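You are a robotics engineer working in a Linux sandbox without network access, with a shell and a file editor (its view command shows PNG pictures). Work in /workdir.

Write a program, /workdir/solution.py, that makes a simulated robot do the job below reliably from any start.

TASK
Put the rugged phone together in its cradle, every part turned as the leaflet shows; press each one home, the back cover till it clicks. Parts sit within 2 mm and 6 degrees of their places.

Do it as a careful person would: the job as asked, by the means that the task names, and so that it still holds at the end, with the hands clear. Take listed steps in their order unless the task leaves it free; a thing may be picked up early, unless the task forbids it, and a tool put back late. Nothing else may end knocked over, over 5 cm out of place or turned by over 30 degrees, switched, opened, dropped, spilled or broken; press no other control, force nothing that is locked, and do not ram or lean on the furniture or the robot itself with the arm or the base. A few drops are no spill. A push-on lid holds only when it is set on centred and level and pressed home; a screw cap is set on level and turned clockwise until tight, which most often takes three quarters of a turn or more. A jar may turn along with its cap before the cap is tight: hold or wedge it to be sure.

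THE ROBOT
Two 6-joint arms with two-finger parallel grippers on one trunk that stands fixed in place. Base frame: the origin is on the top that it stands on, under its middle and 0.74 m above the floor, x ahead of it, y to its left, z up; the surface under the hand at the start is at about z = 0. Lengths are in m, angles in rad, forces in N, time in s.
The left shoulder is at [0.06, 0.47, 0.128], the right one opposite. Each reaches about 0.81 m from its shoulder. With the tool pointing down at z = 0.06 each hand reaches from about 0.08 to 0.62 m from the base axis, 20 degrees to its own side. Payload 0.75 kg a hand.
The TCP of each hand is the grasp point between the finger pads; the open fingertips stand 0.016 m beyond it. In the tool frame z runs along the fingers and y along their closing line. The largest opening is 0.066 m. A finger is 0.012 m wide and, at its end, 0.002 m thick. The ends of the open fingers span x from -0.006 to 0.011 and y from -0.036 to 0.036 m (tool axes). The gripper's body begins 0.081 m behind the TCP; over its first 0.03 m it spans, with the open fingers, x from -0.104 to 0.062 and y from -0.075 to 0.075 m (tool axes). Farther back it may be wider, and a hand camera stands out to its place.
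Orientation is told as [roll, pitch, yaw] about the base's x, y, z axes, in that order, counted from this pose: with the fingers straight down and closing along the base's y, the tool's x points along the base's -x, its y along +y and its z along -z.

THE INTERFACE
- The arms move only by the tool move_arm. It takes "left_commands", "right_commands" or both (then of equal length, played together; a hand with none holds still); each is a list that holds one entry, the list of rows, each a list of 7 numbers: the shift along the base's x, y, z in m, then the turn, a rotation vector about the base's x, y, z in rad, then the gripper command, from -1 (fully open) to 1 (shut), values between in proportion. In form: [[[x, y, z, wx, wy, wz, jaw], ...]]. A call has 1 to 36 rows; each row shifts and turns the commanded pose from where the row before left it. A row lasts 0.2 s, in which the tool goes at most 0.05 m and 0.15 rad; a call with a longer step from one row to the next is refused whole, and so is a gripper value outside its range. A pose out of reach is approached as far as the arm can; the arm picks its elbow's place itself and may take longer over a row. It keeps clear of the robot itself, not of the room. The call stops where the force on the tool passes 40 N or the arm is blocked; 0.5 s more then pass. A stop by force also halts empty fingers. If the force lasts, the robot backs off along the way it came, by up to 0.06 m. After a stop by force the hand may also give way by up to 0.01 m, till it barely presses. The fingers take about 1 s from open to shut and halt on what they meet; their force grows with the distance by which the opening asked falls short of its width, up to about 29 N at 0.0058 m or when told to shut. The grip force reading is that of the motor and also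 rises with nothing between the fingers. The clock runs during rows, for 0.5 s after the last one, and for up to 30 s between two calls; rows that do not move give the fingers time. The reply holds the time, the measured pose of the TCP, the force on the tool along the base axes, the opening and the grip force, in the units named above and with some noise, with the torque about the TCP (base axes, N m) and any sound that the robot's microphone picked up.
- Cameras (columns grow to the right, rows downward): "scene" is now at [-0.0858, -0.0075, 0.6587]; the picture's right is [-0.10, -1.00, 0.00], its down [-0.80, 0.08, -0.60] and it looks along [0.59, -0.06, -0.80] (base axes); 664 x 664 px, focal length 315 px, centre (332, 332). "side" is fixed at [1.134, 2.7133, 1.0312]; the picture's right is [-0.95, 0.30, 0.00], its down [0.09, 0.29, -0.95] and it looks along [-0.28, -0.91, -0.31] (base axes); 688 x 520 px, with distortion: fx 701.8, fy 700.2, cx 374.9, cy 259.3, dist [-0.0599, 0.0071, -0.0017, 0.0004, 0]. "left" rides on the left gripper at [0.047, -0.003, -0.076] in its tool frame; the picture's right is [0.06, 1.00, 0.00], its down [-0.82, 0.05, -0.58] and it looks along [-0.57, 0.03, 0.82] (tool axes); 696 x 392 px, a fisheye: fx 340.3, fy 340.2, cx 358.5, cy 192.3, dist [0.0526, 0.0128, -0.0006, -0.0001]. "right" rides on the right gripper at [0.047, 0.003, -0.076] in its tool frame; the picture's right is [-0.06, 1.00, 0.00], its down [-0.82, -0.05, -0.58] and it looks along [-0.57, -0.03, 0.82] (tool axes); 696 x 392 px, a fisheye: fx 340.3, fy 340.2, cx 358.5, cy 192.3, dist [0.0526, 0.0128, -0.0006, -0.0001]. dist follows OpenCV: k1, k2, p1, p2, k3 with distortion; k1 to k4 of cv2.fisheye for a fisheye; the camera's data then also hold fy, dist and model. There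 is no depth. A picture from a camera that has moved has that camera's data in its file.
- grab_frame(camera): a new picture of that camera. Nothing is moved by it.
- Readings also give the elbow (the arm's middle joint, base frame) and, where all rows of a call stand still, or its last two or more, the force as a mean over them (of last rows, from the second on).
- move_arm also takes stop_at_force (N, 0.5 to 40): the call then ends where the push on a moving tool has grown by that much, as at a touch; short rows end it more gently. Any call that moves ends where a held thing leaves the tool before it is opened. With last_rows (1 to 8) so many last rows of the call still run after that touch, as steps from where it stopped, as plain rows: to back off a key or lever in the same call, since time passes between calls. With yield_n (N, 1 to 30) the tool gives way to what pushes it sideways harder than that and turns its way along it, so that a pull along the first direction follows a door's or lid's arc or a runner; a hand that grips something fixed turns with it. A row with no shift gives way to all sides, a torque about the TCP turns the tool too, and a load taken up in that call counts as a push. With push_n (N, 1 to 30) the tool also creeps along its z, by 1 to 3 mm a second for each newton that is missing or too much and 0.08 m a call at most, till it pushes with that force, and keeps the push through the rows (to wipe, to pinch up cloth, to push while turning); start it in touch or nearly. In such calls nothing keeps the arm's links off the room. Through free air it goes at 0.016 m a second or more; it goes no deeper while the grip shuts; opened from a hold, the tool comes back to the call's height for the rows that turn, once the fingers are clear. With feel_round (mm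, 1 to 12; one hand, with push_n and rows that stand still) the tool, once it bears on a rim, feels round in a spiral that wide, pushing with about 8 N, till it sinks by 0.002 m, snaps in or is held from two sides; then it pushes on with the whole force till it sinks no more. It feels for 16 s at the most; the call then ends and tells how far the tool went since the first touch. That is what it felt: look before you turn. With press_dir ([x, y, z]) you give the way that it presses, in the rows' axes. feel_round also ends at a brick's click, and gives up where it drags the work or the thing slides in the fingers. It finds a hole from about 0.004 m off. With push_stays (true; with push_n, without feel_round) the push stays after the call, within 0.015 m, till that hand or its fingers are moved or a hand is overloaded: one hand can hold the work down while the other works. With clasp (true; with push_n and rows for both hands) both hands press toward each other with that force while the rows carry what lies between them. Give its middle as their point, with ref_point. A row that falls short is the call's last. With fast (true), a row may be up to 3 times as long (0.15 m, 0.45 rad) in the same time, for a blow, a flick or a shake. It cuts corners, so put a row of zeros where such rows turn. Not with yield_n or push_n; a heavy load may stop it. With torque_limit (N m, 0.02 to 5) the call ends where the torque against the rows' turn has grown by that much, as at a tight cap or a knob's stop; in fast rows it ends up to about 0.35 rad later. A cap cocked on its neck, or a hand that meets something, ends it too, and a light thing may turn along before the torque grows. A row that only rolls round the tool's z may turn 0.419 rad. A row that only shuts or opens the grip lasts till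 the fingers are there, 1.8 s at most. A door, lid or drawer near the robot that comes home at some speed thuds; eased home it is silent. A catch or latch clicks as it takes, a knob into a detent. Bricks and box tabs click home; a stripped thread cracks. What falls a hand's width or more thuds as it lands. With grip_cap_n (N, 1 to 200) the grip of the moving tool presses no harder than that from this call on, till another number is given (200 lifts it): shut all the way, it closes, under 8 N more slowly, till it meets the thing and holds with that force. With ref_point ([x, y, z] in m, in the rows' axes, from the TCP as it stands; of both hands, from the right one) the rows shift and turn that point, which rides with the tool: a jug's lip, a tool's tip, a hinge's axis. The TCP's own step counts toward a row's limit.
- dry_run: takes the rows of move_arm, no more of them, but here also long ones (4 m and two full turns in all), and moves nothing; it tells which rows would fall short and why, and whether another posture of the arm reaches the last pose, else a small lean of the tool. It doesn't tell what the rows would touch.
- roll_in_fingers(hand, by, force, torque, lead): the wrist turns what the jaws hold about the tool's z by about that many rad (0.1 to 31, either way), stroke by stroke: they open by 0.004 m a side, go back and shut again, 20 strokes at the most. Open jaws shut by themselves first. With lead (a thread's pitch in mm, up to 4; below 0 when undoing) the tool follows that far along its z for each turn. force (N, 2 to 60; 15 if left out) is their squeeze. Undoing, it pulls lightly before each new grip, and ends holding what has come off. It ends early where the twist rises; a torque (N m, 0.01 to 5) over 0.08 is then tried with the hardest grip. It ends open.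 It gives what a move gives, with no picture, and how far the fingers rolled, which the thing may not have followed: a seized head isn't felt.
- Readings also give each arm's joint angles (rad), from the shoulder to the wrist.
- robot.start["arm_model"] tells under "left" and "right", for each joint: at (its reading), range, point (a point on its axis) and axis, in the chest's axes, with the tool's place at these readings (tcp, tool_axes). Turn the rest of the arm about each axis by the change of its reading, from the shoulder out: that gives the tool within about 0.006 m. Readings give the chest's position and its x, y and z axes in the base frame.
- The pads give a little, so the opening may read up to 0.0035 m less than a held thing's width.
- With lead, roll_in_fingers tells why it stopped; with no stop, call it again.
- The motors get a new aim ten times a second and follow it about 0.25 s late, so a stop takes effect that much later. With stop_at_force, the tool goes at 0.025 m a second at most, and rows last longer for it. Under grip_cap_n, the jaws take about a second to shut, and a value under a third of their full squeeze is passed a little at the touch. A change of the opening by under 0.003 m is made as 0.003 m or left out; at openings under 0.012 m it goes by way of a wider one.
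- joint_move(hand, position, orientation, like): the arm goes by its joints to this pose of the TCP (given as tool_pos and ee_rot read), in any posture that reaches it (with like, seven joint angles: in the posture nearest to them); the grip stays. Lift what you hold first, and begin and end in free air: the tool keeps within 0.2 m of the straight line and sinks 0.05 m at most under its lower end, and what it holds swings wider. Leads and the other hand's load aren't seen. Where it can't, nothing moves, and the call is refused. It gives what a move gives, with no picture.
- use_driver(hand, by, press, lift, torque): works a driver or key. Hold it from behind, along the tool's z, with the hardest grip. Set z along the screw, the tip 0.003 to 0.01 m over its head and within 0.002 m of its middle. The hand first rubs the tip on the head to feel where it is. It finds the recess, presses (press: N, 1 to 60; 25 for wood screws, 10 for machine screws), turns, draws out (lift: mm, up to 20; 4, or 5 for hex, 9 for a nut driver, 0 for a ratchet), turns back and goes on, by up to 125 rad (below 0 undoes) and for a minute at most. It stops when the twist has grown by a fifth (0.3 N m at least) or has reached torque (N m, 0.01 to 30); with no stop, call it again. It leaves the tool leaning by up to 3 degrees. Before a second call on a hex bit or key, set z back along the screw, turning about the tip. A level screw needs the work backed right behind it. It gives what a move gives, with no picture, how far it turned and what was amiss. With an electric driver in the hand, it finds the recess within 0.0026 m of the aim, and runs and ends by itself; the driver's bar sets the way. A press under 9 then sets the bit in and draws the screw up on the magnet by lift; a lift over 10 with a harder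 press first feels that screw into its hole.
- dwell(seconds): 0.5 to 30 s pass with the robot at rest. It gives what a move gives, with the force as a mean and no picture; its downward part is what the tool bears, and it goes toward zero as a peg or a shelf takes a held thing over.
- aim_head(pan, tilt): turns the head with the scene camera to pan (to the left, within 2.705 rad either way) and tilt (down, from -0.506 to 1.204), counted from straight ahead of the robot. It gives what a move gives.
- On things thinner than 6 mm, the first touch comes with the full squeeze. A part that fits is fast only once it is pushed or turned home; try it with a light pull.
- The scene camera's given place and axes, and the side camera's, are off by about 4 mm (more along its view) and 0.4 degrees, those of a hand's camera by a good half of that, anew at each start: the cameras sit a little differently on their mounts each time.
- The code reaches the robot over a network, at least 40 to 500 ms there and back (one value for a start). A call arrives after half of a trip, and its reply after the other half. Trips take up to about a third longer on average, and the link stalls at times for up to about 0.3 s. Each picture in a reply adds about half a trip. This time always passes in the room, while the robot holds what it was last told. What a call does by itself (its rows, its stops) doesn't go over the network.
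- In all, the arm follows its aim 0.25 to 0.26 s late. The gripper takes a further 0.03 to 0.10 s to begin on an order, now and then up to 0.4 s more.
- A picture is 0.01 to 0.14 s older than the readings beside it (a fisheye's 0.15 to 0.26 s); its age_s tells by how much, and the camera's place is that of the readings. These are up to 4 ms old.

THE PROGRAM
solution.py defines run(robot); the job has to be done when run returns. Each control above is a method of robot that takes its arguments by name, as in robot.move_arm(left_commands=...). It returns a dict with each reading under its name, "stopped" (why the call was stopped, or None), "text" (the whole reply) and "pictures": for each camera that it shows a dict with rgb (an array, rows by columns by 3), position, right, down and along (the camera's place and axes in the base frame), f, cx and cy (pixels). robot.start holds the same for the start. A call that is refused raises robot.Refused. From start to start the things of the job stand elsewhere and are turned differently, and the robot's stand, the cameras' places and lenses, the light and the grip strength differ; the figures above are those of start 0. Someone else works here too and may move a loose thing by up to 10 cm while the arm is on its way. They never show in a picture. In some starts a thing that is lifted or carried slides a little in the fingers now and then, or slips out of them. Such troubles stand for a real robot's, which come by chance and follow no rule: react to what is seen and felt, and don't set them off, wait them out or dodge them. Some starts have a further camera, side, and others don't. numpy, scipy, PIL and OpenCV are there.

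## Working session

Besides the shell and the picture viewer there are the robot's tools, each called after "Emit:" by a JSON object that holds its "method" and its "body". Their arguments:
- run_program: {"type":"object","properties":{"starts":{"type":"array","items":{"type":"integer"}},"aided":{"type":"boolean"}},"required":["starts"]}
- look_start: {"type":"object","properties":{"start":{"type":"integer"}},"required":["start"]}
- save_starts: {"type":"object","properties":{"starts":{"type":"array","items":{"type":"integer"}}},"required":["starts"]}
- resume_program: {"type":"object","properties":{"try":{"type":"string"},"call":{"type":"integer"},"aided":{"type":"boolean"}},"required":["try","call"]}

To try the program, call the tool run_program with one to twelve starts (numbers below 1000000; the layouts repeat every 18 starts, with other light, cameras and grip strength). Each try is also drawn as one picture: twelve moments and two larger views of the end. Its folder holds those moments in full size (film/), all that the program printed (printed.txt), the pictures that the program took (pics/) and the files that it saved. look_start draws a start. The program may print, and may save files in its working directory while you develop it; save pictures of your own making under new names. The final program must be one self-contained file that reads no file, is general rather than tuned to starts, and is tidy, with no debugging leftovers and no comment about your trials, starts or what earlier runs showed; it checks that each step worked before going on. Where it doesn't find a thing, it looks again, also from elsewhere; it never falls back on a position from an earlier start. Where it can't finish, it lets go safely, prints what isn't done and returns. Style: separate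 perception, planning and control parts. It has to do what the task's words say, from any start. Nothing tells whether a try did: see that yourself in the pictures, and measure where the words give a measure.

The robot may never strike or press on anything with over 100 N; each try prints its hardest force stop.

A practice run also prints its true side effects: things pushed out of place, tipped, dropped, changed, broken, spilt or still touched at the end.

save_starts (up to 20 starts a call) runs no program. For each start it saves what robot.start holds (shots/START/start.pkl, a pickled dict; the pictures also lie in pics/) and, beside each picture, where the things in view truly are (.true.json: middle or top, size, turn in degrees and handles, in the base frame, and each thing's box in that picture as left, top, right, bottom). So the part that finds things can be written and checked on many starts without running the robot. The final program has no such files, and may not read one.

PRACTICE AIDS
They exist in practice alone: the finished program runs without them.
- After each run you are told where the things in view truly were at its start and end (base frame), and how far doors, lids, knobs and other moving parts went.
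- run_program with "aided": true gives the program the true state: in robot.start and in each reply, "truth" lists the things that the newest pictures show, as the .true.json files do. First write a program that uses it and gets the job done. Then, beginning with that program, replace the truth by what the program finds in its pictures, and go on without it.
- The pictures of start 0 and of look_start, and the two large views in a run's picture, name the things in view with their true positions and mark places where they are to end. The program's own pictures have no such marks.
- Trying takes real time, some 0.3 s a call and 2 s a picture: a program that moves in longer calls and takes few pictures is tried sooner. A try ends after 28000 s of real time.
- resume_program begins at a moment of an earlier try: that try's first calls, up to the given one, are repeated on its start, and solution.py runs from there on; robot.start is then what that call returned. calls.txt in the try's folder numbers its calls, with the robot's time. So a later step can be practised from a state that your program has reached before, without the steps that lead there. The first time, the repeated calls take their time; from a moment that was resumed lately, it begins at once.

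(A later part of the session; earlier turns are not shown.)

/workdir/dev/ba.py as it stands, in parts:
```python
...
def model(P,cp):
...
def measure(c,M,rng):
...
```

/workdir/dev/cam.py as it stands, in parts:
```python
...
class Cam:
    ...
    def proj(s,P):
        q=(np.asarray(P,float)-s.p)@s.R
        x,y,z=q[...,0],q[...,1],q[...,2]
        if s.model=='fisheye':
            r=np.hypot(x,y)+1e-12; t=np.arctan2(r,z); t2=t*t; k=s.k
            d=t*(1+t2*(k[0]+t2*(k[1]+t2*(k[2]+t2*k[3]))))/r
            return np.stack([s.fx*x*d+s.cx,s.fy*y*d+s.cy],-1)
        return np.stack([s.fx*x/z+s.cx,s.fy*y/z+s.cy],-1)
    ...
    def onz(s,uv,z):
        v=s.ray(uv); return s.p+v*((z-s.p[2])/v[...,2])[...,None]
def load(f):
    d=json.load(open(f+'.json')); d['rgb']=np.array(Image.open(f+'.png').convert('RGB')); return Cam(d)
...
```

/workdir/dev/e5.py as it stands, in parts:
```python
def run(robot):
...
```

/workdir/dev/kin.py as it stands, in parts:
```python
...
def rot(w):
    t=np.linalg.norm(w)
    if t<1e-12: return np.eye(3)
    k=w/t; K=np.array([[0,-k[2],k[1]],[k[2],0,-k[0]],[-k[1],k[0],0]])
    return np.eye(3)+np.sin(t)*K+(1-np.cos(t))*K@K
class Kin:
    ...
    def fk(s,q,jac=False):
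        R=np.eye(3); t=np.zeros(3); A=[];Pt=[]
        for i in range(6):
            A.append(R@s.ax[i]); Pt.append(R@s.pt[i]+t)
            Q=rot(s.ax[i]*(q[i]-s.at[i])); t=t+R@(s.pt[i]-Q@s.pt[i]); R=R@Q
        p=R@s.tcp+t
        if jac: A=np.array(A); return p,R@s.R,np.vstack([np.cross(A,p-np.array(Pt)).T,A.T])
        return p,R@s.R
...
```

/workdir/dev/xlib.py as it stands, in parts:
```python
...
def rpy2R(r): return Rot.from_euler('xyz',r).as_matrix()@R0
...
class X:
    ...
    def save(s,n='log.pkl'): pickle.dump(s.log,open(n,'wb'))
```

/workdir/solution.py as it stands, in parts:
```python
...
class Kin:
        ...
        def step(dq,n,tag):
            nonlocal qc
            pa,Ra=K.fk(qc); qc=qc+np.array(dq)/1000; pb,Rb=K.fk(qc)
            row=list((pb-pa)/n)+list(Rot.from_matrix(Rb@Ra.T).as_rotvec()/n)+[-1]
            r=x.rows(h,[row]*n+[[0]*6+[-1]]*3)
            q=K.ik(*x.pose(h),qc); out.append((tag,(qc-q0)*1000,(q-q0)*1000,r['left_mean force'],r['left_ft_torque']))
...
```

View /tmp/a.png

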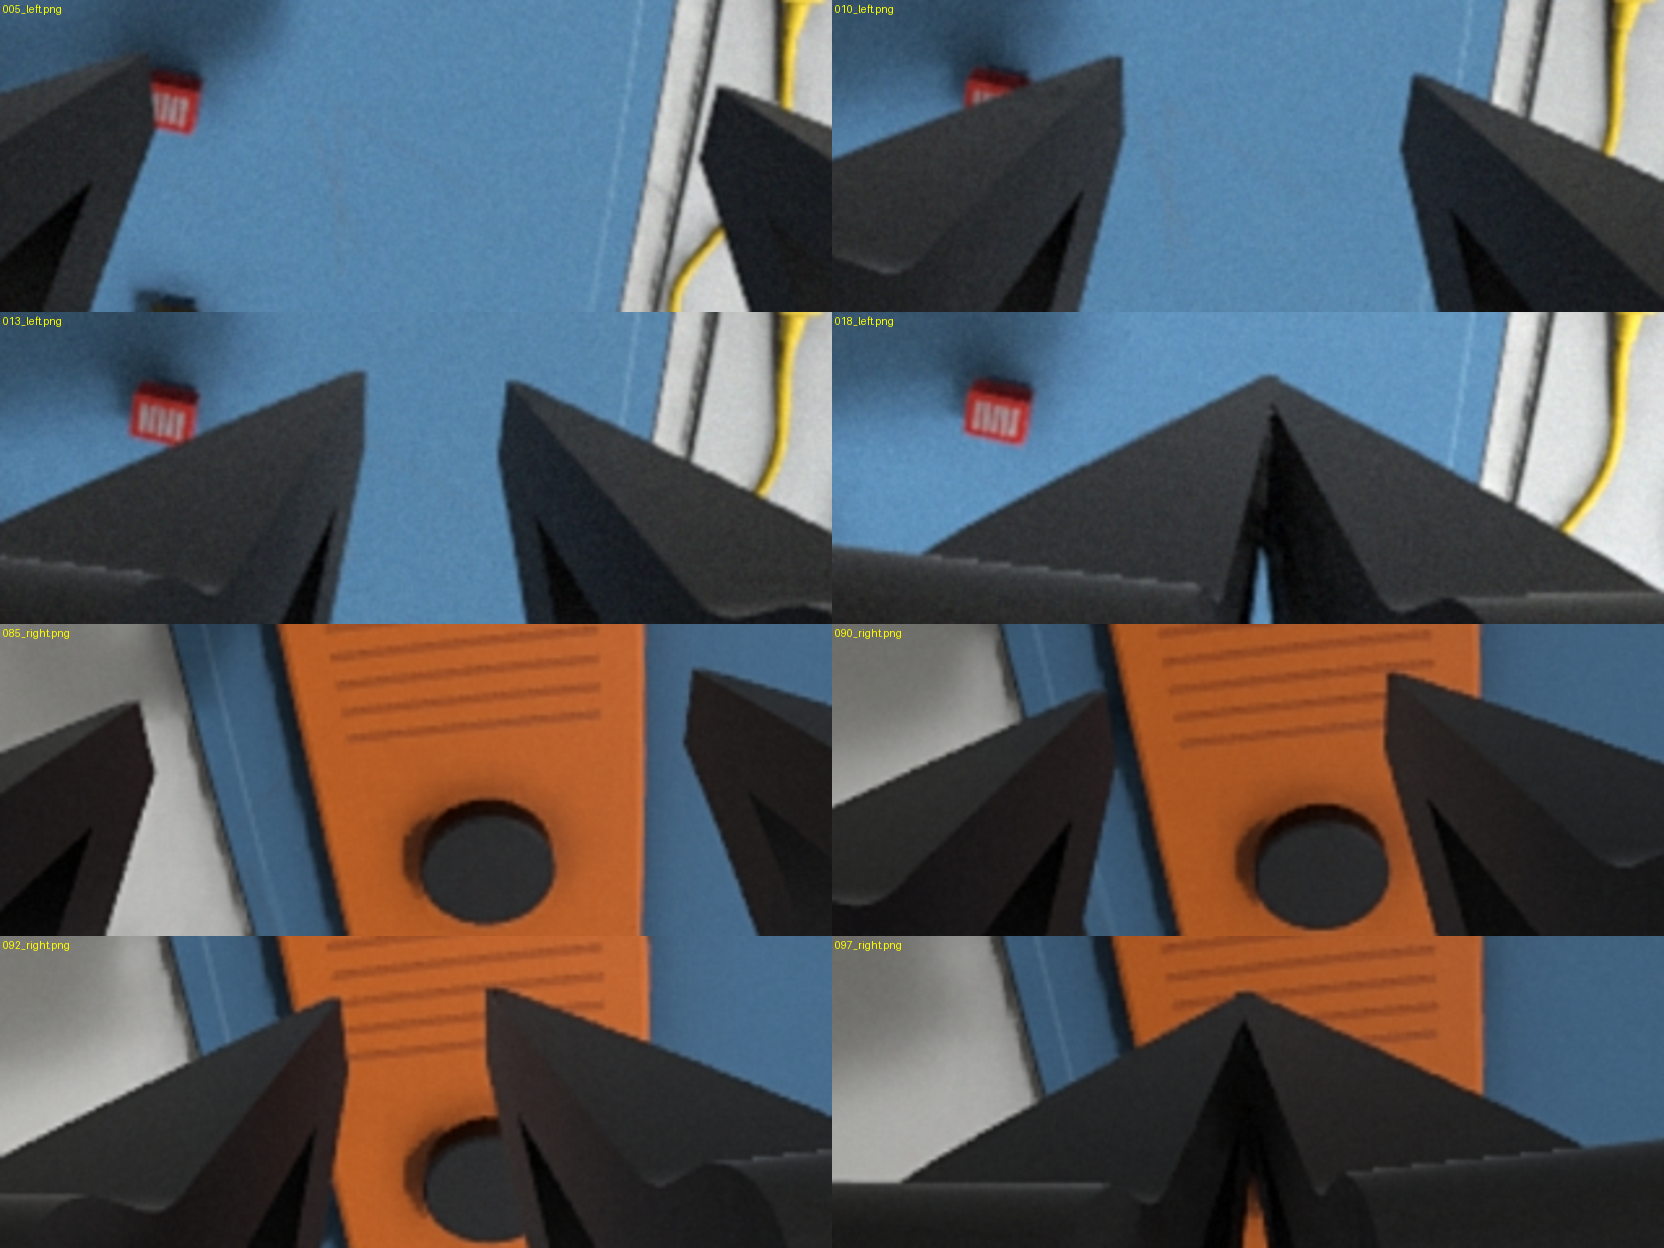

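```bash
cd /workdir/dev; cat > fing.py <<'E'
import pickle,numpy as np,copy
from cam import *
from xlib import *
from kin import *
from scipy.optimize import least_squares
from scipy.ndimage import map_coordinates, gaussian_filter1d
np.set_printoptions(suppress=True,linewidth=200,precision=2)
def toolcam(d,l,h):
    c=Cam(d); R=rpy2R(l[h+'_ee_rot']); p=np.array(l[h+'_tool_pos']); c.p=R.T@(c.p-p)*1000; c.R=R.T@c.R; return c
G={}
for run in('006_start0','006_start6'):
  L=pickle.load(open('../runs/%s/log.pkl'%run,'rb'))
  for tag,rep in L:
    if tag[0]=='snap':
        h=tag[1]
        if tag[2]!='cal': G.setdefault((run,h),[]).append((toolcam(rep['pictures'][h],last,h),last[h+'_grip_width']*1000))
    else: last=rep
for k in range(18):
    s=pickle.load(open('../shots/%d/start.pkl'%k,'rb'))
    for h in('left','right'): G[k,h]=[(toolcam(s['pictures'][h],s,h),s[h+'_grip_width']*1000)]
NOM={}
for h in('left','right'):
    cs=[G[k,h][0][0] for k in range(18)]; NOM[h]=(np.mean([c.p for c in cs],0),Rot.from_matrix([c.R for c in cs]).mean().as_matrix()); print(h,NOM[h])
for (k,h),v in G.items():
    for c,w in v: c.p,c.R=NOM[h]
if __name__=='__main__':
  c=G['006_start0','left'][0][0]
  for uv in[(256.9,121.2),(259.6,149.2),(476.2,133.5),(469.2,161.5)]: print(c.onz(uv,16.))
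  for k in range(18):
    o=[]
    for h in('left','right'):
        c=G[k,h][0][0]; o.append(c.rgb[100:190,220:520])
    G[k]=np.hstack(o)
  Image.fromarray(np.vstack([np.hstack([G[k],G[k+9]]) for k in range(9)])).save('/tmp/a.png')
E
python fing.py
```

```text
left (array([ 46.95,  -2.82, -76.57]), array([[ 0.06, -0.82, -0.57],
       [ 1.  ,  0.05,  0.03],
       [-0.  , -0.58,  0.82]]))
right (array([ 47.  ,   3.01, -74.51]), array([[-0.06, -0.82, -0.57],
       [ 1.  , -0.05, -0.03],
       [-0.  , -0.58,  0.82]]))
[  6.16 -30.84  16.  ]
[ -3.38 -30.83  16.  ]
[ 6.23 35.98 16.  ]
[-3.8 36.  16. ]
```

View /tmp/a.png

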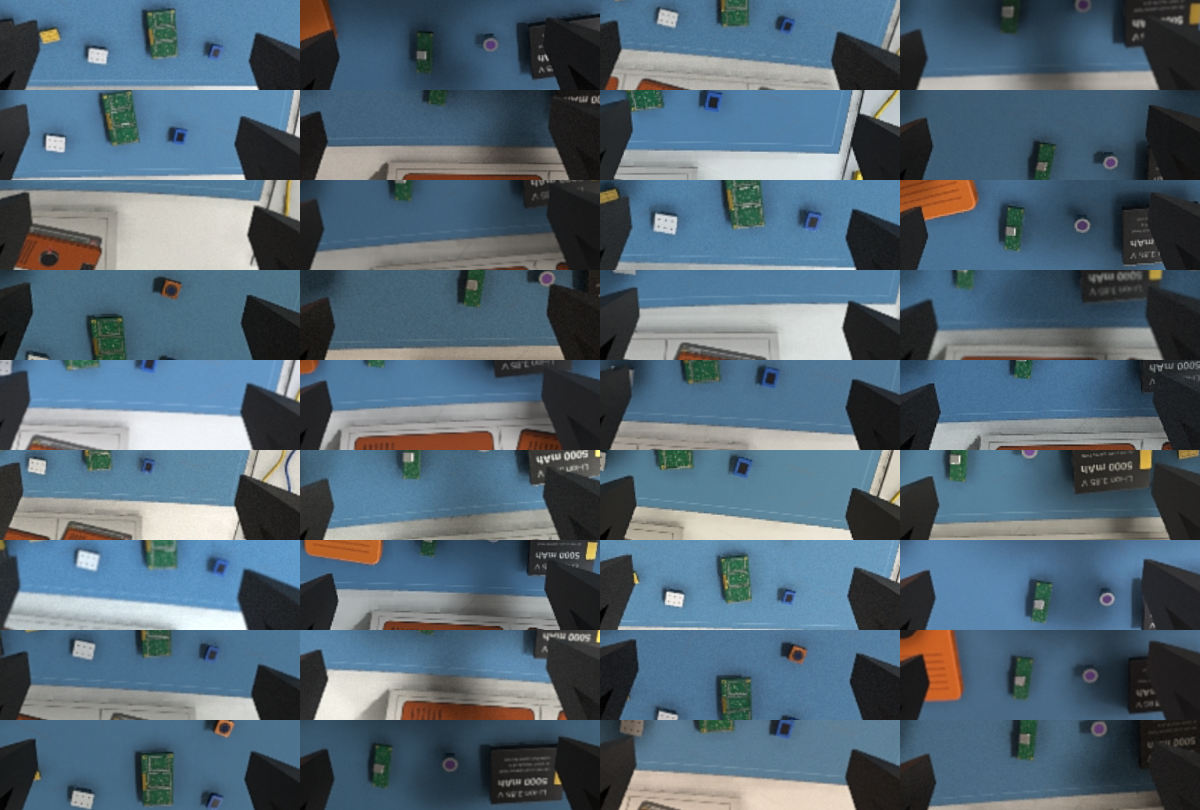

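```bash
cd /workdir/dev; cat > fing2.py <<'E'
from fing import *
def fmodel(P,w):
    xa,xb,d0,t,a1,b1,a2,b2=P; X=[];T=[];O=[]
    for s in(-1,1):
        for A,B,o,n,m in[((xa,d0,16),(xb,d0,16),(0,-1,0),6,(.2,.8)),((xa,d0+t,16),(xa+a1*24,d0+t+b1*24,-8),(1,0,0),14,(.1,1)),((xb,d0,16),(xb-a2*24,d0+b2*24,-8),(-1,0,0),14,(.1,1))]:
            A=np.array(A,float);B=np.array(B,float); f=np.array([1,s,1]); off=np.array([0,s*w/2,0])
            for k in np.linspace(*m,n): X.append((A+(B-A)*k)*f+off); T.append((B-A)*f/np.linalg.norm(B-A)); O.append(np.array(o)*f)
    return np.array(X),np.array(T),np.array(O,float)
def mv(c,x):
    c=copy.copy(c); c.p=c.p+x[:3]; c.R=rot(np.array(x[3:6])/100)@c.R; return c
def meas(c,M,rng):
    X,T,O=M
    p=c.proj(X); t=c.proj(X+T*.1)-p; t/=np.linalg.norm(t,axis=1)[:,None]; n=np.c_[t[:,1],-t[:,0]]
    n*=np.sign(((c.proj(X+O*.1)-p)*n).sum(1))[:,None]
    s=np.arange(-rng-4,rng+4.01,.25); a=np.array([-1.,0,1])
    q=p[:,None,None]+n[:,None,None]*s[None,:,None,None]+t[:,None,None]*a[None,None,:,None]
    im=c.rgb.max(2).astype(np.float32)
    prof=map_coordinates(im,[q[...,1],q[...,0]],order=1).mean(2)
    sc=gaussian_filter1d(prof,3,axis=1,order=1)*4; sc[:,:16]=0; sc[:,-16:]=0
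    sc*=np.roll(prof,12,1)<75
    i=sc.argmax(1); r=np.arange(len(i)); y0,y1,y2=sc[r,i-1],sc[r,i],sc[r,np.minimum(i+1,len(s)-1)]
    d=s[i]+.25*.5*(y0-y2)/(y0-2*y1+y2-1e-9)
    return p+n*d[:,None],n,(y1>6)&(i>16)&(i<len(s)-17)
def fitm(v,P,x,rngs):
    for rng in rngs:
        Ms=[fmodel(P,w) for c,w in v]; m=[meas(mv(c,x),M,rng) for (c,w),M in zip(v,Ms)]
        f=lambda x: np.concatenate([((mv(c,x).proj(M[0][ok])-q[ok])*n[ok]).sum(1) for (c,w),M,(q,n,ok) in zip(v,Ms,m)]+[x[:3]*.1,x[3:]*1.5])
        r=least_squares(f,x,loss='cauchy',f_scale=rng/5); x=r.x
    return x,np.median(abs(r.fun))
if __name__=='__main__':
  P=np.array([5,-5,0,1.5,.2,.45,.2,0.])
  x=np.array([-1.2,-2.5,0,0,0,0]); v=G['006_start0','left'][:4]
  for rng in(14,10,6,4,3,2):
    m=[meas(mv(c,x),fmodel(P,w),rng) for c,w in v]
    f=lambda y: np.concatenate([((mv(c,y[8:]).proj(fmodel(y[:8],w)[0][ok])-q[ok])*n[ok]).sum(1) for (c,w),(q,n,ok) in zip(v,m)]+[y[8:11]*.1,y[11:]*1.5,[y[0]+y[1]]])
    r=least_squares(f,np.r_[P,x],loss='cauchy',f_scale=rng/5); P,x=r.x[:8],r.x[8:]; print(P,x,np.median(abs(r.fun)))
  keys=list(G); GV={k:G[k][:5] for k in keys}
  Xs={k:fitm(GV[k],P,np.zeros(6),(20,12,6,3,2))[0] for k in keys}
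  for it in range(3):
    ks=keys[:4]; m={k:[meas(mv(c,Xs[k]),fmodel(P,w),2) for c,w in GV[k]] for k in ks}
    f=lambda y: np.concatenate([((mv(c,y[8+6*j:]).proj(fmodel(y[:8],w)[0][ok])-q[ok])*n[ok]).sum(1) for j,k in enumerate(ks) for (c,w),(q,n,ok) in zip(GV[k],m[k])]+[y[8:]*np.tile([.1,.1,.1,1.5,1.5,1.5],4),[10*(y[0]+y[1])]])
    r=least_squares(f,np.concatenate([P]+[Xs[k] for k in ks]),loss='cauchy',f_scale=.4); P=r.x[:8]
    for j,k in enumerate(ks): Xs[k]=r.x[8+6*j:][:6]
    print(np.round(P,3).tolist(),np.median(abs(r.fun)))
  for k in keys:
    Xs[k],e=fitm(GV[k],P,Xs[k],(3,2)); print(k,Xs[k],round(e,2))
  for h in('left','right'): A=np.array([Xs[k,h] for k in range(18)]); print(h,A.mean(0),A.std(0))
  pickle.dump((P,Xs,NOM),open('fing.pkl','wb'))
E
time python fing2.py
```

```text
left (array([ 46.95,  -2.82, -76.57]), array([[ 0.06, -0.82, -0.57],
       [ 1.  ,  0.05,  0.03],
       [-0.  , -0.58,  0.82]]))
right (array([ 47.  ,   3.01, -74.51]), array([[-0.06, -0.82, -0.57],
       [ 1.  , -0.05, -0.03],
       [-0.  , -0.58,  0.82]]))
[ 4.82 -4.81 -0.02  2.49  0.21  0.4   0.33  0.08] [-1.72 -2.25  0.78  0.07 -0.01  0.02] 0.12335746861694238
[ 4.89 -4.88 -0.03  2.18  0.21  0.42  0.35  0.09] [-1.79 -2.35  0.79  0.   -0.01 -0.04] 0.10188598944837948
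[ 4.92 -4.91 -0.03  2.1   0.21  0.42  0.35  0.1 ] [-1.8  -2.31  0.79  0.03 -0.01 -0.02] 0.09394315464122224
[ 4.92 -4.91 -0.03  2.11  0.21  0.42  0.35  0.1 ] [-1.79 -2.3   0.79  0.04 -0.   -0.01] 0.0966829360138598
[ 4.91 -4.91 -0.03  2.13  0.21  0.42  0.35  0.1 ] [-1.79 -2.29  0.79  0.04 -0.   -0.01] 0.09583343024351311
[ 4.91 -4.9  -0.03  2.17  0.21  0.42  0.35  0.1 ] [-1.79 -2.29  0.8   0.05 -0.   -0.01] 0.09766834479193491
[4.939, -4.939, -0.069, 1.785, 0.2, 0.435, 0.36, 0.1] 0.12739176034972266
[4.946, -4.946, -0.069, 1.746, 0.199, 0.437, 0.361, 0.1] 0.12645881634124473
[4.946, -4.945, -0.069, 1.749, 0.199, 0.436, 0.361, 0.1] 0.12719634353930176
('006_start0', 'left') [-1.97 -2.28  0.91  0.05  0.02  0.  ] 0.11
('006_start0', 'right') [-1.43 -0.53 -4.54 -0.12  0.01  0.23] 0.13
('006_start6', 'left') [-4.46  2.36  4.11 -0.32  0.06 -0.41] 0.16
('006_start6', 'right') [-0.9  -0.53 -2.75 -0.26 -0.16  0.48] 0.12
(0, 'left') [-4.19 -8.73 -1.61 -2.6   1.13 -5.95] 0.12
(0, 'right') [-1.35 -0.34 -4.47  0.04 -0.12  0.29] 0.08
(1, 'left') [-2.51  1.55 -2.39 -0.1   0.13 -0.22] 0.11
(1, 'right') [-7.32  0.65  2.11  0.05 -0.1   0.62] 0.08
(2, 'left') [-5.08 -0.79  2.65 -0.1  -0.01 -0.15] 0.1
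(2, 'right') [-8.52  1.15  2.74 -0.02 -0.03  0.39] 0.09
(3, 'left') [-3.51 -0.03 -1.01 -0.2  -0.03 -0.11] 0.08
(3, 'right') [-3.73 -0.42 -0.91 -0.08 -0.15  0.31] 0.1
(4, 'left') [-4.29  0.48  0.09 -0.16 -0.21 -0.31] 0.1
(4, 'right') [-5.09  0.91 -3.39  0.04 -0.12  0.32] 0.08
(5, 'left') [-4.12  2.74  0.4  -0.14  0.03 -0.18] 0.12
(5, 'right') [-2.92  0.41 -2.    0.2   0.05 -0.27] 0.07
(6, 'left') [-4.49  1.57  4.1  -0.99  0.1  -0.7 ] 0.1
(6, 'right') [-0.96 -0.27 -2.78 -0.02 -0.09  0.54] 0.09
(7, 'left') [-4.18 -1.46  6.   -0.38  0.46 -0.01] 0.09
(7, 'right') [-7.23  1.05  0.83  0.5   0.07 -0.03] 0.08
(8, 'left') [-1.87 -1.49 -0.64 -0.1   0.14 -0.11] 0.09
(8, 'right') [-4.76 -1.6   3.54  0.1  -0.42 -0.09] 0.05
(9, 'left') [-2.12  3.43  1.01 -0.22  0.32 -0.06] 0.1
(9, 'right') [-4.29  1.83  0.93  0.33  0.15  0.17] 0.1
(10, 'left') [-6.27 -1.48  3.25 -0.18 -0.01 -0.3 ] 0.1
(10, 'right') [-3.96  0.12 -0.51  0.11 -0.05 -0.05] 0.08
(11, 'left') [-3.67 -1.08  2.31 -0.67  0.03 -0.09] 0.09
(11, 'right') [-5.74  0.46  2.01 -0.14 -0.01  0.26] 0.11
(12, 'left') [-1.19 -1.66 -2.5   0.01  0.02 -0.72] 0.09
(12, 'right') [-2.55 -0.44 -2.3  -0.   -0.01  0.45] 0.13
(13, 'left') [-6.49 -0.61  1.28 -0.23 -0.16 -0.44] 0.09
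(13, 'right') [-4.64 -2.2  -1.04  0.15 -0.15  0.03] 0.1
(14, 'left') [-0.57 -1.56  1.68 -0.25  0.08 -0.1 ] 0.12
(14, 'right') [-4.09 -1.62 -0.88  0.06 -0.09  0.46] 0.09
(15, 'left') [-4.13 -1.17  1.72 -0.05  0.   -0.01] 0.09
(15, 'right') [-1.55  0.45 -3.55  0.18  0.   -0.45] 0.07
(16, 'left') [-5.19 -2.2   0.34 -0.05  0.1  -0.24] 0.09
(16, 'right') [-5.79  0.49  1.04  0.06 -0.05  0.15] 0.09
(17, 'left') [-2.99 -1.36  0.17 -0.02  0.02 -0.5 ] 0.05
(17, 'right') [-2.43 -0.86  0.74  0.05  0.03  0.05] 0.08
left [-3.72 -0.77  0.94 -0.36  0.12 -0.57] [1.57 2.49 2.17 0.59 0.29 1.32]
right [-4.27 -0.01 -0.44  0.09 -0.06  0.18] [2.07 1.03 2.26 0.14 0.12 0.28]
real	0m9.895s
user	0m10.940s
sys	0m0.084s
```

```bash
cd /workdir/dev; python - <<'E'
import pickle,numpy as np
from kin import *
from xlib import *
from cam import *
np.set_printoptions(suppress=True,linewidth=200,precision=2)
for run in('006_start0','006_start6'):
  L=pickle.load(open('../runs/%s/log.pkl'%run,'rb')); st=pickle.load(open('../shots/%s/start.pkl'%run.split('start')[1],'rb'))
  for h in('left','right'):
    K=Kin(st,h); E=[];C=[]
    for tag,rep in L:
        if tag[0]=='rows' and tag[1]==h:
            p,R=K.fk(np.array(rep[h+'_joint angles'])[J]); E.append(np.r_[(p-rep[h+'_tool_pos'])*1000,Rot.from_matrix(R@rpy2R(rep[h+'_ee_rot']).T).as_rotvec()*1000]); last=rep
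        if tag[0]=='snap' and tag[1]==h:
            c=Cam(rep['pictures'][h]); R=rpy2R(last[h+'_ee_rot']); C.append((R,(c.p-last[h+'_tool_pos'])*1000,Rot.from_matrix(R.T@c.R).as_rotvec()*1000))
    print(run,h,np.mean(E,0),np.std(E,0))
    A=np.vstack([np.hstack([R,np.eye(3)]) for R,d,_ in C]); b=np.concatenate([d for R,d,_ in C]); x=np.linalg.lstsq(A[:,:5],b,rcond=None)[0]; print(x,np.std(A[:,:5]@x-b),np.std([w for _,_,w in C],0))
E
```

```text
006_start0 left [ 0.05  0.16  0.06  0.5  -0.06 -0.01] [0.29 0.27 0.38 1.18 0.83 1.07]
[ 46.89  -2.78 -76.62  -0.65   0.18] 0.11802952399328978 [1.2  1.21 0.66]
006_start0 right [ 0.15  0.09  0.13 -0.28  0.22 -0.2 ] [0.35 0.23 0.33 0.97 1.   1.02]
[ 47.01   2.77 -74.5   -0.04  -0.59] 0.16742411791606876 [0.93 0.77 0.53]
006_start6 left [-0.11  0.01  0.2  -0.17 -0.3   0.11] [0.28 0.23 0.28 0.97 0.87 1.05]
[ 46.96  -2.74 -76.71   0.23  -0.6 ] 0.15877071953014277 [0.92 1.06 0.66]
006_start6 right [-0.02  0.17  0.18  0.28  0.09  0.16] [0.25 0.25 0.31 1.03 0.83 0.99]
[ 47.02   2.8  -74.39   0.59   0.4 ] 0.15846180210964927 [1.18 1.25 0.72]
```

```bash
mkdir -p /workdir/src; cd /workdir/src
cat > a_geometry.py <<'E'
"""Puts the rugged phone together in its cradle.

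All lengths are in millimetres. The world frame is that of the cradle: x runs along the phone from
its camera end to its speaker end, y across it, away from the robot, and z up from the table.
"""
from dataclasses import dataclass, field

import cv2
import numpy as np
from scipy.ndimage import gaussian_filter1d, map_coordinates
from scipy.spatial.transform import Rotation

# ======================================================================================
# Geometry
# ======================================================================================


def rotation(vector):
    return cv2.Rodrigues(np.asarray(vector, float))[0]


def rotation_vector(matrix):
    return Rotation.from_matrix(matrix).as_rotvec()


def make_pose(position=(0, 0, 0), axes=np.eye(3)):
    pose = np.eye(4)
    pose[:3, :3], pose[:3, 3] = axes, position
    return pose


def level_pose(x, y, z, yaw=0.0):
    return make_pose((x, y, z), rotation((0, 0, yaw)))


def inverse(pose):
    return make_pose(-pose[:3, :3].T @ pose[:3, 3], pose[:3, :3].T)


def apply(pose, points):
    return np.asarray(points, float) @ pose[:3, :3].T + pose[:3, 3]


def nudged(pose, step):
    """The pose shifted by step[:3] and turned about its own origin by step[3:], in outer axes."""
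    return make_pose(pose[:3, 3] + step[:3], rotation(step[3:]) @ pose[:3, :3])


def shifted(pose, x=0.0, y=0.0, z=0.0):
    return make_pose(pose[:3, 3] + (x, y, z), pose[:3, :3])


def step_between(start, end):
    """The step with which nudged(start, step) is end."""
    return np.r_[end[:3, 3] - start[:3, 3], rotation_vector(end[:3, :3] @ start[:3, :3].T)]


def yaw_of(pose):
    return np.arctan2(pose[1, 0], pose[0, 0])


def wrapped(angle, period=2 * np.pi):
    return (angle + period / 2) % period - period / 2


def unit(vectors):
    return vectors / (np.linalg.norm(vectors, axis=-1, keepdims=True) + 1e-12)


def orthonormal(columns):
    left, _, right = np.linalg.svd(np.array(columns, float).T)
    return left @ right


def spread(shift, degrees):
    """Covariance of a pose that is uncertain by so many millimetres and degrees."""
    sigma = np.r_[np.broadcast_to(shift, 3), np.radians(np.broadcast_to(degrees, 3))]
    return np.diag(sigma ** 2)


class Chain:
    """An arm's nominal kinematics in the robot's base frame."""
    JOINTS = [0, 1, 3, 4, 5, 6]

    def __init__(self, model, chest):
        self.rest = np.array(model["at"])[self.JOINTS]
        self.limits = np.array(model["range"])[self.JOINTS]
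        self.points = 1000 * (np.array(model["point"])[self.JOINTS] + chest)
        self.axes = unit(np.array(model["axis"])[self.JOINTS])
        self.tool = make_pose(1000 * (np.array(model["tcp"]) + chest), orthonormal(model["tool_axes"]))

    def forward(self, joints):
        """The tool's pose, and each joint's axis and a point on it."""
        pose, axes, points = np.eye(4), [], []
        for axis, point, angle in zip(self.axes, self.points, joints - self.rest):
            axes.append(pose[:3, :3] @ axis)
            points.append(apply(pose, point))
            turn = rotation(axis * angle)
            pose = pose @ make_pose(point - turn @ point, turn)
        return pose @ self.tool, np.array(axes), np.array(points)

    def solve(self, pose, joints):
        """The joint angles near the given ones that bring the tool nearest to the pose."""
        weight = np.array([1, 1, 1, 300, 300, 300])
        for _ in range(40):
            tool, axes, points = self.forward(joints)
            miss = step_between(tool, pose) * weight
            if np.abs(miss).max() < 1e-3:
                break
            slopes = np.c_[np.cross(axes, tool[:3, 3] - points), axes].T * weight[:, None]
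            change = np.linalg.solve(slopes.T @ slopes + np.eye(6), slopes.T @ miss)
            joints = joints + change / max(1.0, np.abs(change).max() / 0.4)
        return joints


E
cat > /workdir/dev/cal2.py <<'E'
import sys; sys.path.insert(0,'/workdir/src')
from a_geometry import *
import pickle,copy,json
from cam import Cam
import ba
from xlib import rpy2R
np.set_printoptions(suppress=True,linewidth=200,precision=2)
P,_=pickle.load(open('ba.pkl','rb')); FP,Xs,NOM=pickle.load(open('fing.pkl','rb'))
def skew(v): return np.array([[0,-v[2],v[1]],[v[2],0,-v[0]],[-v[1],v[0],0]])
def setpose(c,T): c=copy.copy(c); c.p=T[:3,3]; c.R=T[:3,:3]; return c
def fitview(c,T0,cov,rngs):
    T=T0; W0=np.linalg.inv(cov)
    for rng in rngs:
        cc=setpose(c,T); M=ba.model(P,cc.p); q,n,ok=ba.measure(cc,M,rng); ok&=np.isin(M[3],('bar','frame','pad','crease') if rng<5 else ['bar','frame'])
        X,q,n=M[0][ok],q[ok],n[ok]
        for it in range(5):
            res=lambda T:((setpose(c,T).proj(X)-q)*n).sum(1)
            r=res(T); Jm=np.stack([(res(nudged(T,e))-r)/e.max() for e in np.diag([.01]*3+[1e-4]*3)],1)
            w=1/(1+(r/(rng/5))**2)/(rng/2.5)**2
            H=Jm.T@(Jm*w[:,None]); g=Jm.T@(w*r)
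            T=nudged(T,np.linalg.solve(H+W0,-g-W0@step_between(T0,T)))
    return T,H,g,np.median(abs(r)),ok.sum()
class Cal:
    def __init__(s,chain,base,mount,sig):
        s.c=chain; s.base=base; s.mount=mount; s.sig=np.array(sig); s.x=np.zeros(len(sig)); s.cov=np.diag(s.sig**2); s.V=[]
    def cam(s,q,x=None):
        x=s.x if x is None else x
        tool,ax,pt=s.c.forward(q)
        g=np.array([0,0,-1.]); com=[(pt[1]+pt[2])/2,(pt[2]+pt[4])/2,(pt[4]+tool[:3,3])/2]; ms=[.5,.4,.6]
        tau=np.array([sum(m*ax[j]@np.cross(cm-pt[j],g) for k,(m,cm) in enumerate(zip(ms,com)) if k>=[0,0,1,2,2,2][j]) for j in range(6)])/500
        dq=x[:6]+x[6:12]*tau+x[24:30]*np.sin(q-s.c.rest)+x[30:36]*(np.cos(q-s.c.rest)-1)
        tool,ax,pt=s.c.forward(q+dq)
        L=x[36]*(pt[2]-pt[1])+x[37]*(pt[4]-pt[2])
        return nudged(s.base,x[12:18])@shifted(tool,*L)@nudged(s.mount,x[18:24])
    def jac(s,q):
        T=s.cam(q); return T,np.stack([step_between(T,s.cam(q,s.x+e))/1e-5 for e in np.eye(len(s.x))*1e-5],1)
    def noise(s,Jm): return Jm[:,:6]@Jm[:,:6].T*0.0007**2+spread(.1,.02)
    def predict(s,q):
        T,Jm=s.jac(q); return T,Jm@s.cov@Jm.T+s.noise(Jm)
    def fit(s,its=3):
        for it in range(its):
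            A=np.diag(1/s.sig**2); b=-s.x/s.sig**2; s.chi=[]
            for q,T,H,g in s.V:
                Tp,Jm=s.jac(q); N=s.noise(Jm); K=np.linalg.inv(np.eye(6)+H@N); W=K@H; d=step_between(Tp,T); gg=K@(H@d-g)
                chi=gg@np.linalg.pinv(W,1e-12)@gg; s.chi.append(chi)
                A+=Jm.T@W@Jm; b+=Jm.T@gg
            s.cov=np.linalg.inv(A); s.x=s.x+s.cov@b
def sig(sag=0,harm=0,link=0,tilt=0.0,mt=.5): return [.05]*6+[1e-9,sag+1e-9,sag+1e-9,sag*3+1e-9,sag*3+1e-9,1e-9]+[8,8,1,tilt+1e-9,tilt+1e-9,.03]+[mt]*3+[.005]*3+[harm+1e-9]*12+[link+1e-9]*2
if __name__=='__main__':
  out={}
  for run in('006_start0','006_start6'):
    L=pickle.load(open('../runs/%s/log.pkl'%run,'rb')); st=pickle.load(open('../shots/%s/start.pkl'%run.split('start')[1],'rb'))
    org=[t for t in json.load(open('../shots/%s/pics/000_scene.true.json'%run.split('start')[1]))['things'] if t['name']=='phone frame'][0]['centre']
    base=inverse(level_pose(org[0]*1000,org[1]*1000,0,-np.pi/2))
    for h in('left','right'):
        ch=Chain(st['arm_model'][h],np.array(st['chest position'])); V=[]
        for tag,rep in L:
            if tag[0]=='snap':
                if tag[1]==h and tag[2]=='cal': V.append((Cam(rep['pictures'][h]),ch.solve(make_pose(1000*np.array(last[h+'_tool_pos']),rpy2R(last[h+'_ee_rot'])),np.array(last[h+'_joint angles'])[ch.JOINTS])))
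            else: last=rep
        x=Xs[run,h]; mount=nudged(make_pose(*NOM[h]),np.r_[x[:3]+(4,0,0),x[3:]/100])
        C=Cal(ch,base,mount,sig(.02,.01,.005,.005,1))
        old=pickle.load(open('cal1.pkl','rb'))[run,h][2][13]; T13=base@make_pose(old.p*1000,old.R)
        order=[13,11,14,0,9,10,8,12,7,6,5,1,4,3,2]
        for k,i in enumerate(order):
            c,q=V[i]; T0,cov=C.predict(q)
            T,H,g,e,n=fitview(c,T13 if k==0 else T0,cov*2,(8,4,2.5,2)); C.V.append((q,T,H,g)); C.fit(2)
            if k: print(run,h,i,'e%.2f n%d'%(e,n),step_between(T0,T)*[1,1,1,57,57,57],np.sqrt(np.diag(cov))*[1,1,1,57,57,57])
        for k,i in enumerate(order):
            c,q=V[i]; T0,cov=C.predict(q); T,H,g,e,n=fitview(c,T0,cov*2,(3,2,2)); C.V[k]=(q,T,H,g)
        C.fit(); print(np.array(C.chi)); print(C.x/C.sig)
        out[run,h]=(ch,base,mount,C.V,order,V)
  pickle.dump(out,open('cal2.pkl','wb'))
E
cd ../dev; time python cal2.py
```

```text
006_start0 left 11 e0.13 n196 [ 0.13  0.54  0.07 -0.23  0.08  0.1 ] [1.6  1.36 1.07 0.3  0.29 0.17]
006_start0 left 14 e0.17 n181 [ 0.65 -0.76  0.58  0.    0.03 -0.06] [2.09 1.44 2.72 0.17 0.32 0.13]
006_start0 left 0 e0.20 n137 [ 0.44 -0.22  0.85  0.01  0.04  0.03] [0.96 2.13 1.24 0.19 0.25 0.12]
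006_start0 left 9 e0.12 n198 [-0.11 -0.12  0.07 -0.05 -0.05 -0.05] [0.53 0.54 0.63 0.13 0.15 0.1 ]
006_start0 left 10 e0.11 n163 [ 0.09 -0.14 -0.01  0.06 -0.   -0.04] [0.42 0.48 0.49 0.1  0.1  0.09]
006_start0 left 8 e0.18 n136 [ 0.14  0.36  0.01  0.02 -0.03  0.04] [0.39 0.52 0.51 0.09 0.1  0.1 ]
006_start0 left 12 e0.08 n175 [-0.75 -0.04 -0.46 -0.03  0.19  0.17] [1.43 1.59 0.64 0.29 0.35 0.69]
006_start0 left 7 e0.17 n163 [-0.02  0.17 -0.15 -0.02  0.03  0.05] [0.51 0.48 0.51 0.11 0.12 0.18]
006_start0 left 6 e0.28 n191 [-0.18  0.    0.02 -0.03 -0.02 -0.17] [0.56 0.61 0.63 0.15 0.15 0.28]
006_start0 left 5 e0.13 n245 [ 0.4  -0.02 -0.1   0.15 -0.01  0.07] [0.53 0.63 0.47 0.15 0.14 0.19]
006_start0 left 1 e0.17 n181 [ 0.3   0.17 -0.37  0.02  0.03 -0.03] [0.41 0.52 0.54 0.15 0.12 0.11]
006_start0 left 4 e0.14 n200 [-0.2   0.16 -0.21 -0.09  0.04 -0.01] [0.62 0.55 0.56 0.14 0.16 0.11]
006_start0 left 3 e0.20 n139 [-0.07  0.11 -0.12  0.04  0.01  0.01] [0.49 0.41 0.53 0.1  0.1  0.09]
006_start0 left 2 e0.15 n117 [ 0.54 -0.42  0.   -0.01  0.01 -0.11] [0.58 0.45 0.58 0.11 0.09 0.11]
[0.91 0.39 1.11 1.62 1.08 0.76 0.73 0.74 0.39 0.96 0.79 1.16 0.6  1.16 1.2 ]
[ 0.18 -0.1  -0.02 -0.6   0.12 -0.57  0.    0.03  0.03  0.03  0.18 -0.    0.11 -0.04 -0.06 -0.12  0.46 -0.05 -0.5   0.06 -0.04  0.14 -0.27  0.05 -0.13  0.12  0.01 -0.07 -0.03 -0.03 -0.51 -0.23  0.17
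  0.    0.06 -0.07  0.17  0.31]
006_start0 right 11 e0.13 n198 [ 0.67  0.75  0.39 -0.1   0.01 -0.19] [1.89 1.41 1.21 0.29 0.3  0.17]
006_start0 right 14 e0.21 n192 [-0.41 -0.19 -0.02  0.08 -0.04  0.06] [2.06 1.35 2.74 0.17 0.31 0.12]
006_start0 right 0 e0.14 n148 [ 0.22  0.88  0.78  0.01 -0.02 -0.09] [1.01 2.02 1.37 0.19 0.28 0.11]
006_start0 right 9 e0.09 n180 [ 0.12  0.44 -0.47 -0.03 -0.02 -0.06] [0.56 0.56 0.67 0.13 0.16 0.11]
006_start0 right 10 e0.12 n137 [-0.06  0.11 -0.06  0.02  0.02  0.06] [0.42 0.51 0.53 0.1  0.1  0.09]
006_start0 right 8 e0.19 n131 [ 0.24  0.38 -0.19  0.03  0.03 -0.03] [0.38 0.55 0.54 0.09 0.1  0.1 ]
006_start0 right 12 e0.11 n229 [ 0.68 -0.3  -0.35  0.04  0.02  0.04] [1.42 1.58 0.66 0.28 0.34 0.69]
006_start0 right 7 e0.17 n154 [-0.1   0.19  0.14 -0.01  0.02 -0.02] [0.5  0.49 0.53 0.1  0.13 0.18]
006_start0 right 6 e0.21 n164 [-0.01 -0.12 -0.09 -0.02  0.05  0.1 ] [0.59 0.56 0.67 0.13 0.15 0.29]
006_start0 right 5 e0.15 n201 [-0.2   0.13 -0.3   0.1   0.06  0.05] [0.53 0.58 0.49 0.14 0.13 0.19]
006_start0 right 1 e0.21 n193 [-0.14 -0.09 -0.32 -0.   -0.01 -0.01] [0.45 0.54 0.59 0.15 0.12 0.11]
006_start0 right 4 e0.13 n124 [-0.13  0.1   0.02  0.01  0.07  0.01] [0.63 0.53 0.55 0.13 0.15 0.1 ]
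006_start0 right 3 e0.14 n126 [-0.1  -0.07  0.08  0.1   0.02 -0.02] [0.56 0.45 0.56 0.12 0.11 0.1 ]
006_start0 right 2 e0.22 n114 [-0.16 -0.01  0.08 -0.06  0.01  0.04] [0.6  0.47 0.6  0.12 0.1  0.11]
[0.78 1.23 1.78 1.65 0.31 0.38 0.53 1.47 0.09 0.67 0.3  0.35 0.2  1.45 0.95]
[ 0.07  0.05 -0.01 -0.42  0.07  1.47  0.    0.07  0.01 -0.17  0.03  0.   -0.16 -0.02  0.06  1.3  -0.71  0.04 -0.49 -0.01 -0.03  0.24 -0.2   0.14 -0.03  0.1  -0.09  0.23 -0.24 -0.1  -0.17  0.18 -0.27
  0.    0.11  0.16 -0.24  0.24]
006_start6 left 11 e0.14 n177 [ 0.01 -0.99 -0.13  0.25  0.03 -0.14] [2.46 1.6  1.47 0.35 0.36 0.21]
006_start6 left 14 e0.40 n203 [ 0.71 -1.38  0.66  0.06  0.02 -0.11] [2.16 1.53 2.72 0.15 0.31 0.13]
006_start6 left 0 e0.33 n141 [ 0.93  0.17  0.44 -0.11  0.37 -0.06] [1.16 2.05 1.5  0.17 0.3  0.1 ]
006_start6 left 9 e0.18 n213 [-0.32  0.43  0.52 -0.04 -0.06 -0.  ] [0.54 0.56 0.67 0.13 0.17 0.11]
006_start6 left 10 e0.16 n200 [-0.26 -0.27 -0.08  0.02 -0.04 -0.04] [0.39 0.52 0.53 0.1  0.1  0.1 ]
006_start6 left 8 e0.26 n152 [-0.14  0.55 -0.12 -0.02  0.02 -0.01] [0.36 0.58 0.56 0.09 0.1  0.1 ]
006_start6 left 12 e0.17 n200 [-0.29 -0.92 -0.14 -0.15  0.17  0.13] [1.4  1.56 0.64 0.28 0.34 0.68]
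006_start6 left 7 e0.22 n198 [-0.18  0.1   0.01  0.05 -0.08  0.06] [0.48 0.49 0.52 0.1  0.12 0.18]
006_start6 left 6 e0.27 n211 [-0.17 -0.05 -0.26  0.01 -0.1  -0.09] [0.56 0.54 0.66 0.13 0.15 0.26]
006_start6 left 5 e0.25 n284 [-0.03 -0.25  0.21  0.03 -0.1  -0.11] [0.46 0.61 0.48 0.13 0.13 0.2 ]
006_start6 left 1 e0.33 n237 [ 0.44 -0.01 -0.32  0.07 -0.06  0.02] [0.39 0.51 0.56 0.13 0.11 0.1 ]
006_start6 left 4 e0.24 n174 [ 0.19 -0.2  -0.35  0.02 -0.04 -0.06] [0.58 0.55 0.55 0.12 0.14 0.11]
006_start6 left 3 e0.36 n198 [ 0.27 -0.32 -0.15  0.05  0.03 -0.02] [0.47 0.45 0.53 0.1  0.1  0.1 ]
006_start6 left 2 e0.30 n148 [ 0.34 -0.19  0.14  0.05 -0.02 -0.02] [0.51 0.47 0.54 0.11 0.09 0.1 ]
[1.8  1.15 2.45 2.29 1.23 0.99 0.93 0.44 0.09 0.51 1.57 1.38 1.01 0.59 0.48]
[ 0.22  0.07 -0.35  0.96 -1.09  0.1   0.   -0.05 -0.05 -0.04 -0.02  0.   -0.31 -0.48  0.08 -0.37  0.4   0.78 -0.52  0.03 -0.07  0.02  0.02 -0.02 -0.43  0.02  0.24  0.04  0.08 -0.04 -0.41 -0.52  0.05
 -0.   -0.1  -0.08 -0.   -0.5 ]
006_start6 right 11 e0.16 n208 [ 0.91 -0.43 -0.08  0.05  0.06  0.05] [1.54 1.35 1.12 0.29 0.3  0.17]
006_start6 right 14 e0.22 n190 [-1.62 -1.23  0.73  0.04  0.03  0.02] [2.12 1.68 2.53 0.15 0.33 0.14]
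006_start6 right 0 e0.12 n146 [-0.69  0.08  0.51 -0.02 -0.03 -0.04] [1.06 2.11 1.31 0.17 0.28 0.1 ]
006_start6 right 9 e0.16 n153 [-0.07  0.04 -0.07 -0.04 -0.01 -0.11] [0.55 0.52 0.62 0.12 0.15 0.1 ]
006_start6 right 10 e0.16 n122 [-0.16 -0.14  0.11 -0.03  0.01 -0.04] [0.4  0.48 0.47 0.1  0.1  0.1 ]
006_start6 right 8 e0.19 n158 [-0.15  0.09  0.1  -0.05  0.03 -0.04] [0.39 0.53 0.49 0.09 0.1  0.1 ]
006_start6 right 12 e0.12 n213 [ 0.05 -0.32 -0.13  0.01 -0.12 -0.17] [1.41 1.56 0.62 0.29 0.33 0.67]
006_start6 right 7 e0.15 n184 [ 0.03 -0.2  -0.04 -0.03  0.04  0.05] [0.5  0.45 0.47 0.1  0.12 0.18]
006_start6 right 6 e0.18 n160 [ 0.19 -0.22  0.11  0.03  0.    0.06] [0.56 0.52 0.63 0.13 0.15 0.27]
006_start6 right 5 e0.18 n223 [-0.27  0.1  -0.01  0.08  0.03  0.06] [0.5  0.55 0.46 0.14 0.14 0.19]
006_start6 right 1 e0.25 n161 [ 0.08 -0.07 -0.31 -0.03  0.02  0.03] [0.43 0.52 0.55 0.14 0.13 0.11]
006_start6 right 4 e0.12 n152 [-0.12 -0.02 -0.13  0.07 -0.06 -0.05] [0.61 0.51 0.51 0.13 0.15 0.1 ]
006_start6 right 3 e0.14 n120 [-0.03 -0.11 -0.08  0.04 -0.01  0.  ] [0.55 0.43 0.53 0.11 0.11 0.1 ]
006_start6 right 2 e0.17 n67 [-0.07  0.02  0.11 -0.02  0.02 -0.01] [0.58 0.48 0.57 0.11 0.1  0.11]
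[0.15 1.59 0.33 0.68 0.81 0.57 0.37 0.45 0.62 0.43 0.37 1.23 0.52 0.58 0.38]
[ 0.29 -0.11  0.15 -1.28  0.15 -1.16  0.    0.02 -0.19 -0.05 -0.05 -0.   -0.37 -0.06  0.28 -0.24 -0.84  0.14 -0.33 -0.13 -0.24  0.18 -0.76 -0.09 -0.03  0.05 -0.12  0.08  0.03 -0.03 -0.14  0.11 -0.07
  0.    0.15  0.03 -0.1   0.33]
real	0m30.608s
user	0m30.317s
sys	0m0.362s
```

```bash
cd /workdir/dev; cat > cal3.py <<'E'
from cal2 import *
out=pickle.load(open('cal2.pkl','rb'))
for name,sg in[('full',sig(.02,.01,.005,.005,1)),('noharm',sig(.02,0,.005,.005,1)),('nolink',sig(.02,.01,0,.005,1)),('sagonly',sig(.02,0,0,.005,1)),('none',sig(0,0,0,.005,1)),('harm only',sig(0,.005,0,.005,1)),('notilt',sig(.02,.005,0,0,1))]:
    E=[];S=[]
    for k,(ch,base,mount,V,order,_) in out.items():
        C=Cal(ch,base,mount,sg); C.V=V; C.fit(5); S.append(np.sum(C.chi)); full=C.x.copy()
        ref=Cal(ch,base,mount,sig(.02,.01,.005,.005,1)); ref.V=V; ref.fit(5)
        C.V=[v for v,i in zip(V,order) if i in(13,11,0,10,12,5,7)]; C.fit(3)
        for v,i in zip(V,order):
            if i in(1,2,3,4): E.append(step_between(C.cam(v[0]),ref.cam(v[0]))*[1,1,1,57,57,57])
        if name=='sagonly': print(full[6:12]*1000,full[12:15],full[15:18]*57,full[18:21],full[21:24]*57)
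    print(name,np.array(S),np.sqrt(np.mean(np.square(E),0)))
E
time python cal3.py
```

```text
full [13.58 12.12 16.9   9.07] [0.19 0.23 0.13 0.06 0.05 0.02]
noharm [14.93 17.53 20.41  9.7 ] [0.28 0.25 0.12 0.06 0.04 0.03]
nolink [13.86 12.67 17.59  9.44] [0.18 0.23 0.12 0.06 0.06 0.02]
[ 0.    3.67 -1.81  5.76 11.49 -0.  ] [ 1.39 -0.28 -0.16] [-0.03  0.14 -0.13] [-0.48  0.11  0.04] [ 0.05 -0.08  0.01]
[  0.     0.56  -1.95 -15.43   2.62  -0.  ] [-1.02 -0.16  0.09] [ 0.4  -0.19  0.08] [-0.53  0.11 -0.  ] [ 0.07 -0.05  0.03]
[ 0.    1.33 -4.1  -2.47  2.27  0.  ] [-1.9  -3.81  0.19] [-0.03  0.05  1.32] [-0.74  0.1  -0.21] [ 0.02  0.03 -0.01]
[ 0.    0.63 -2.58 -4.21 -5.33 -0.  ] [-2.87 -0.51  0.11] [-0.07 -0.22  0.25] [-0.35 -0.1  -0.06] [ 0.06 -0.22 -0.03]
sagonly [15.48 18.26 22.16 10.69] [0.26 0.27 0.13 0.07 0.06 0.04]
none [17.63 18.42 22.44 10.77] [0.32 0.27 0.15 0.07 0.06 0.04]
harm only [14.53 13.12 18.8  10.16] [0.21 0.23 0.1  0.06 0.06 0.02]
notilt [15.45 33.56 19.48 11.62] [0.26 0.26 0.56 0.11 0.06 0.04]
real	1m28.629s
user	1m28.739s
sys	0m0.044s
```

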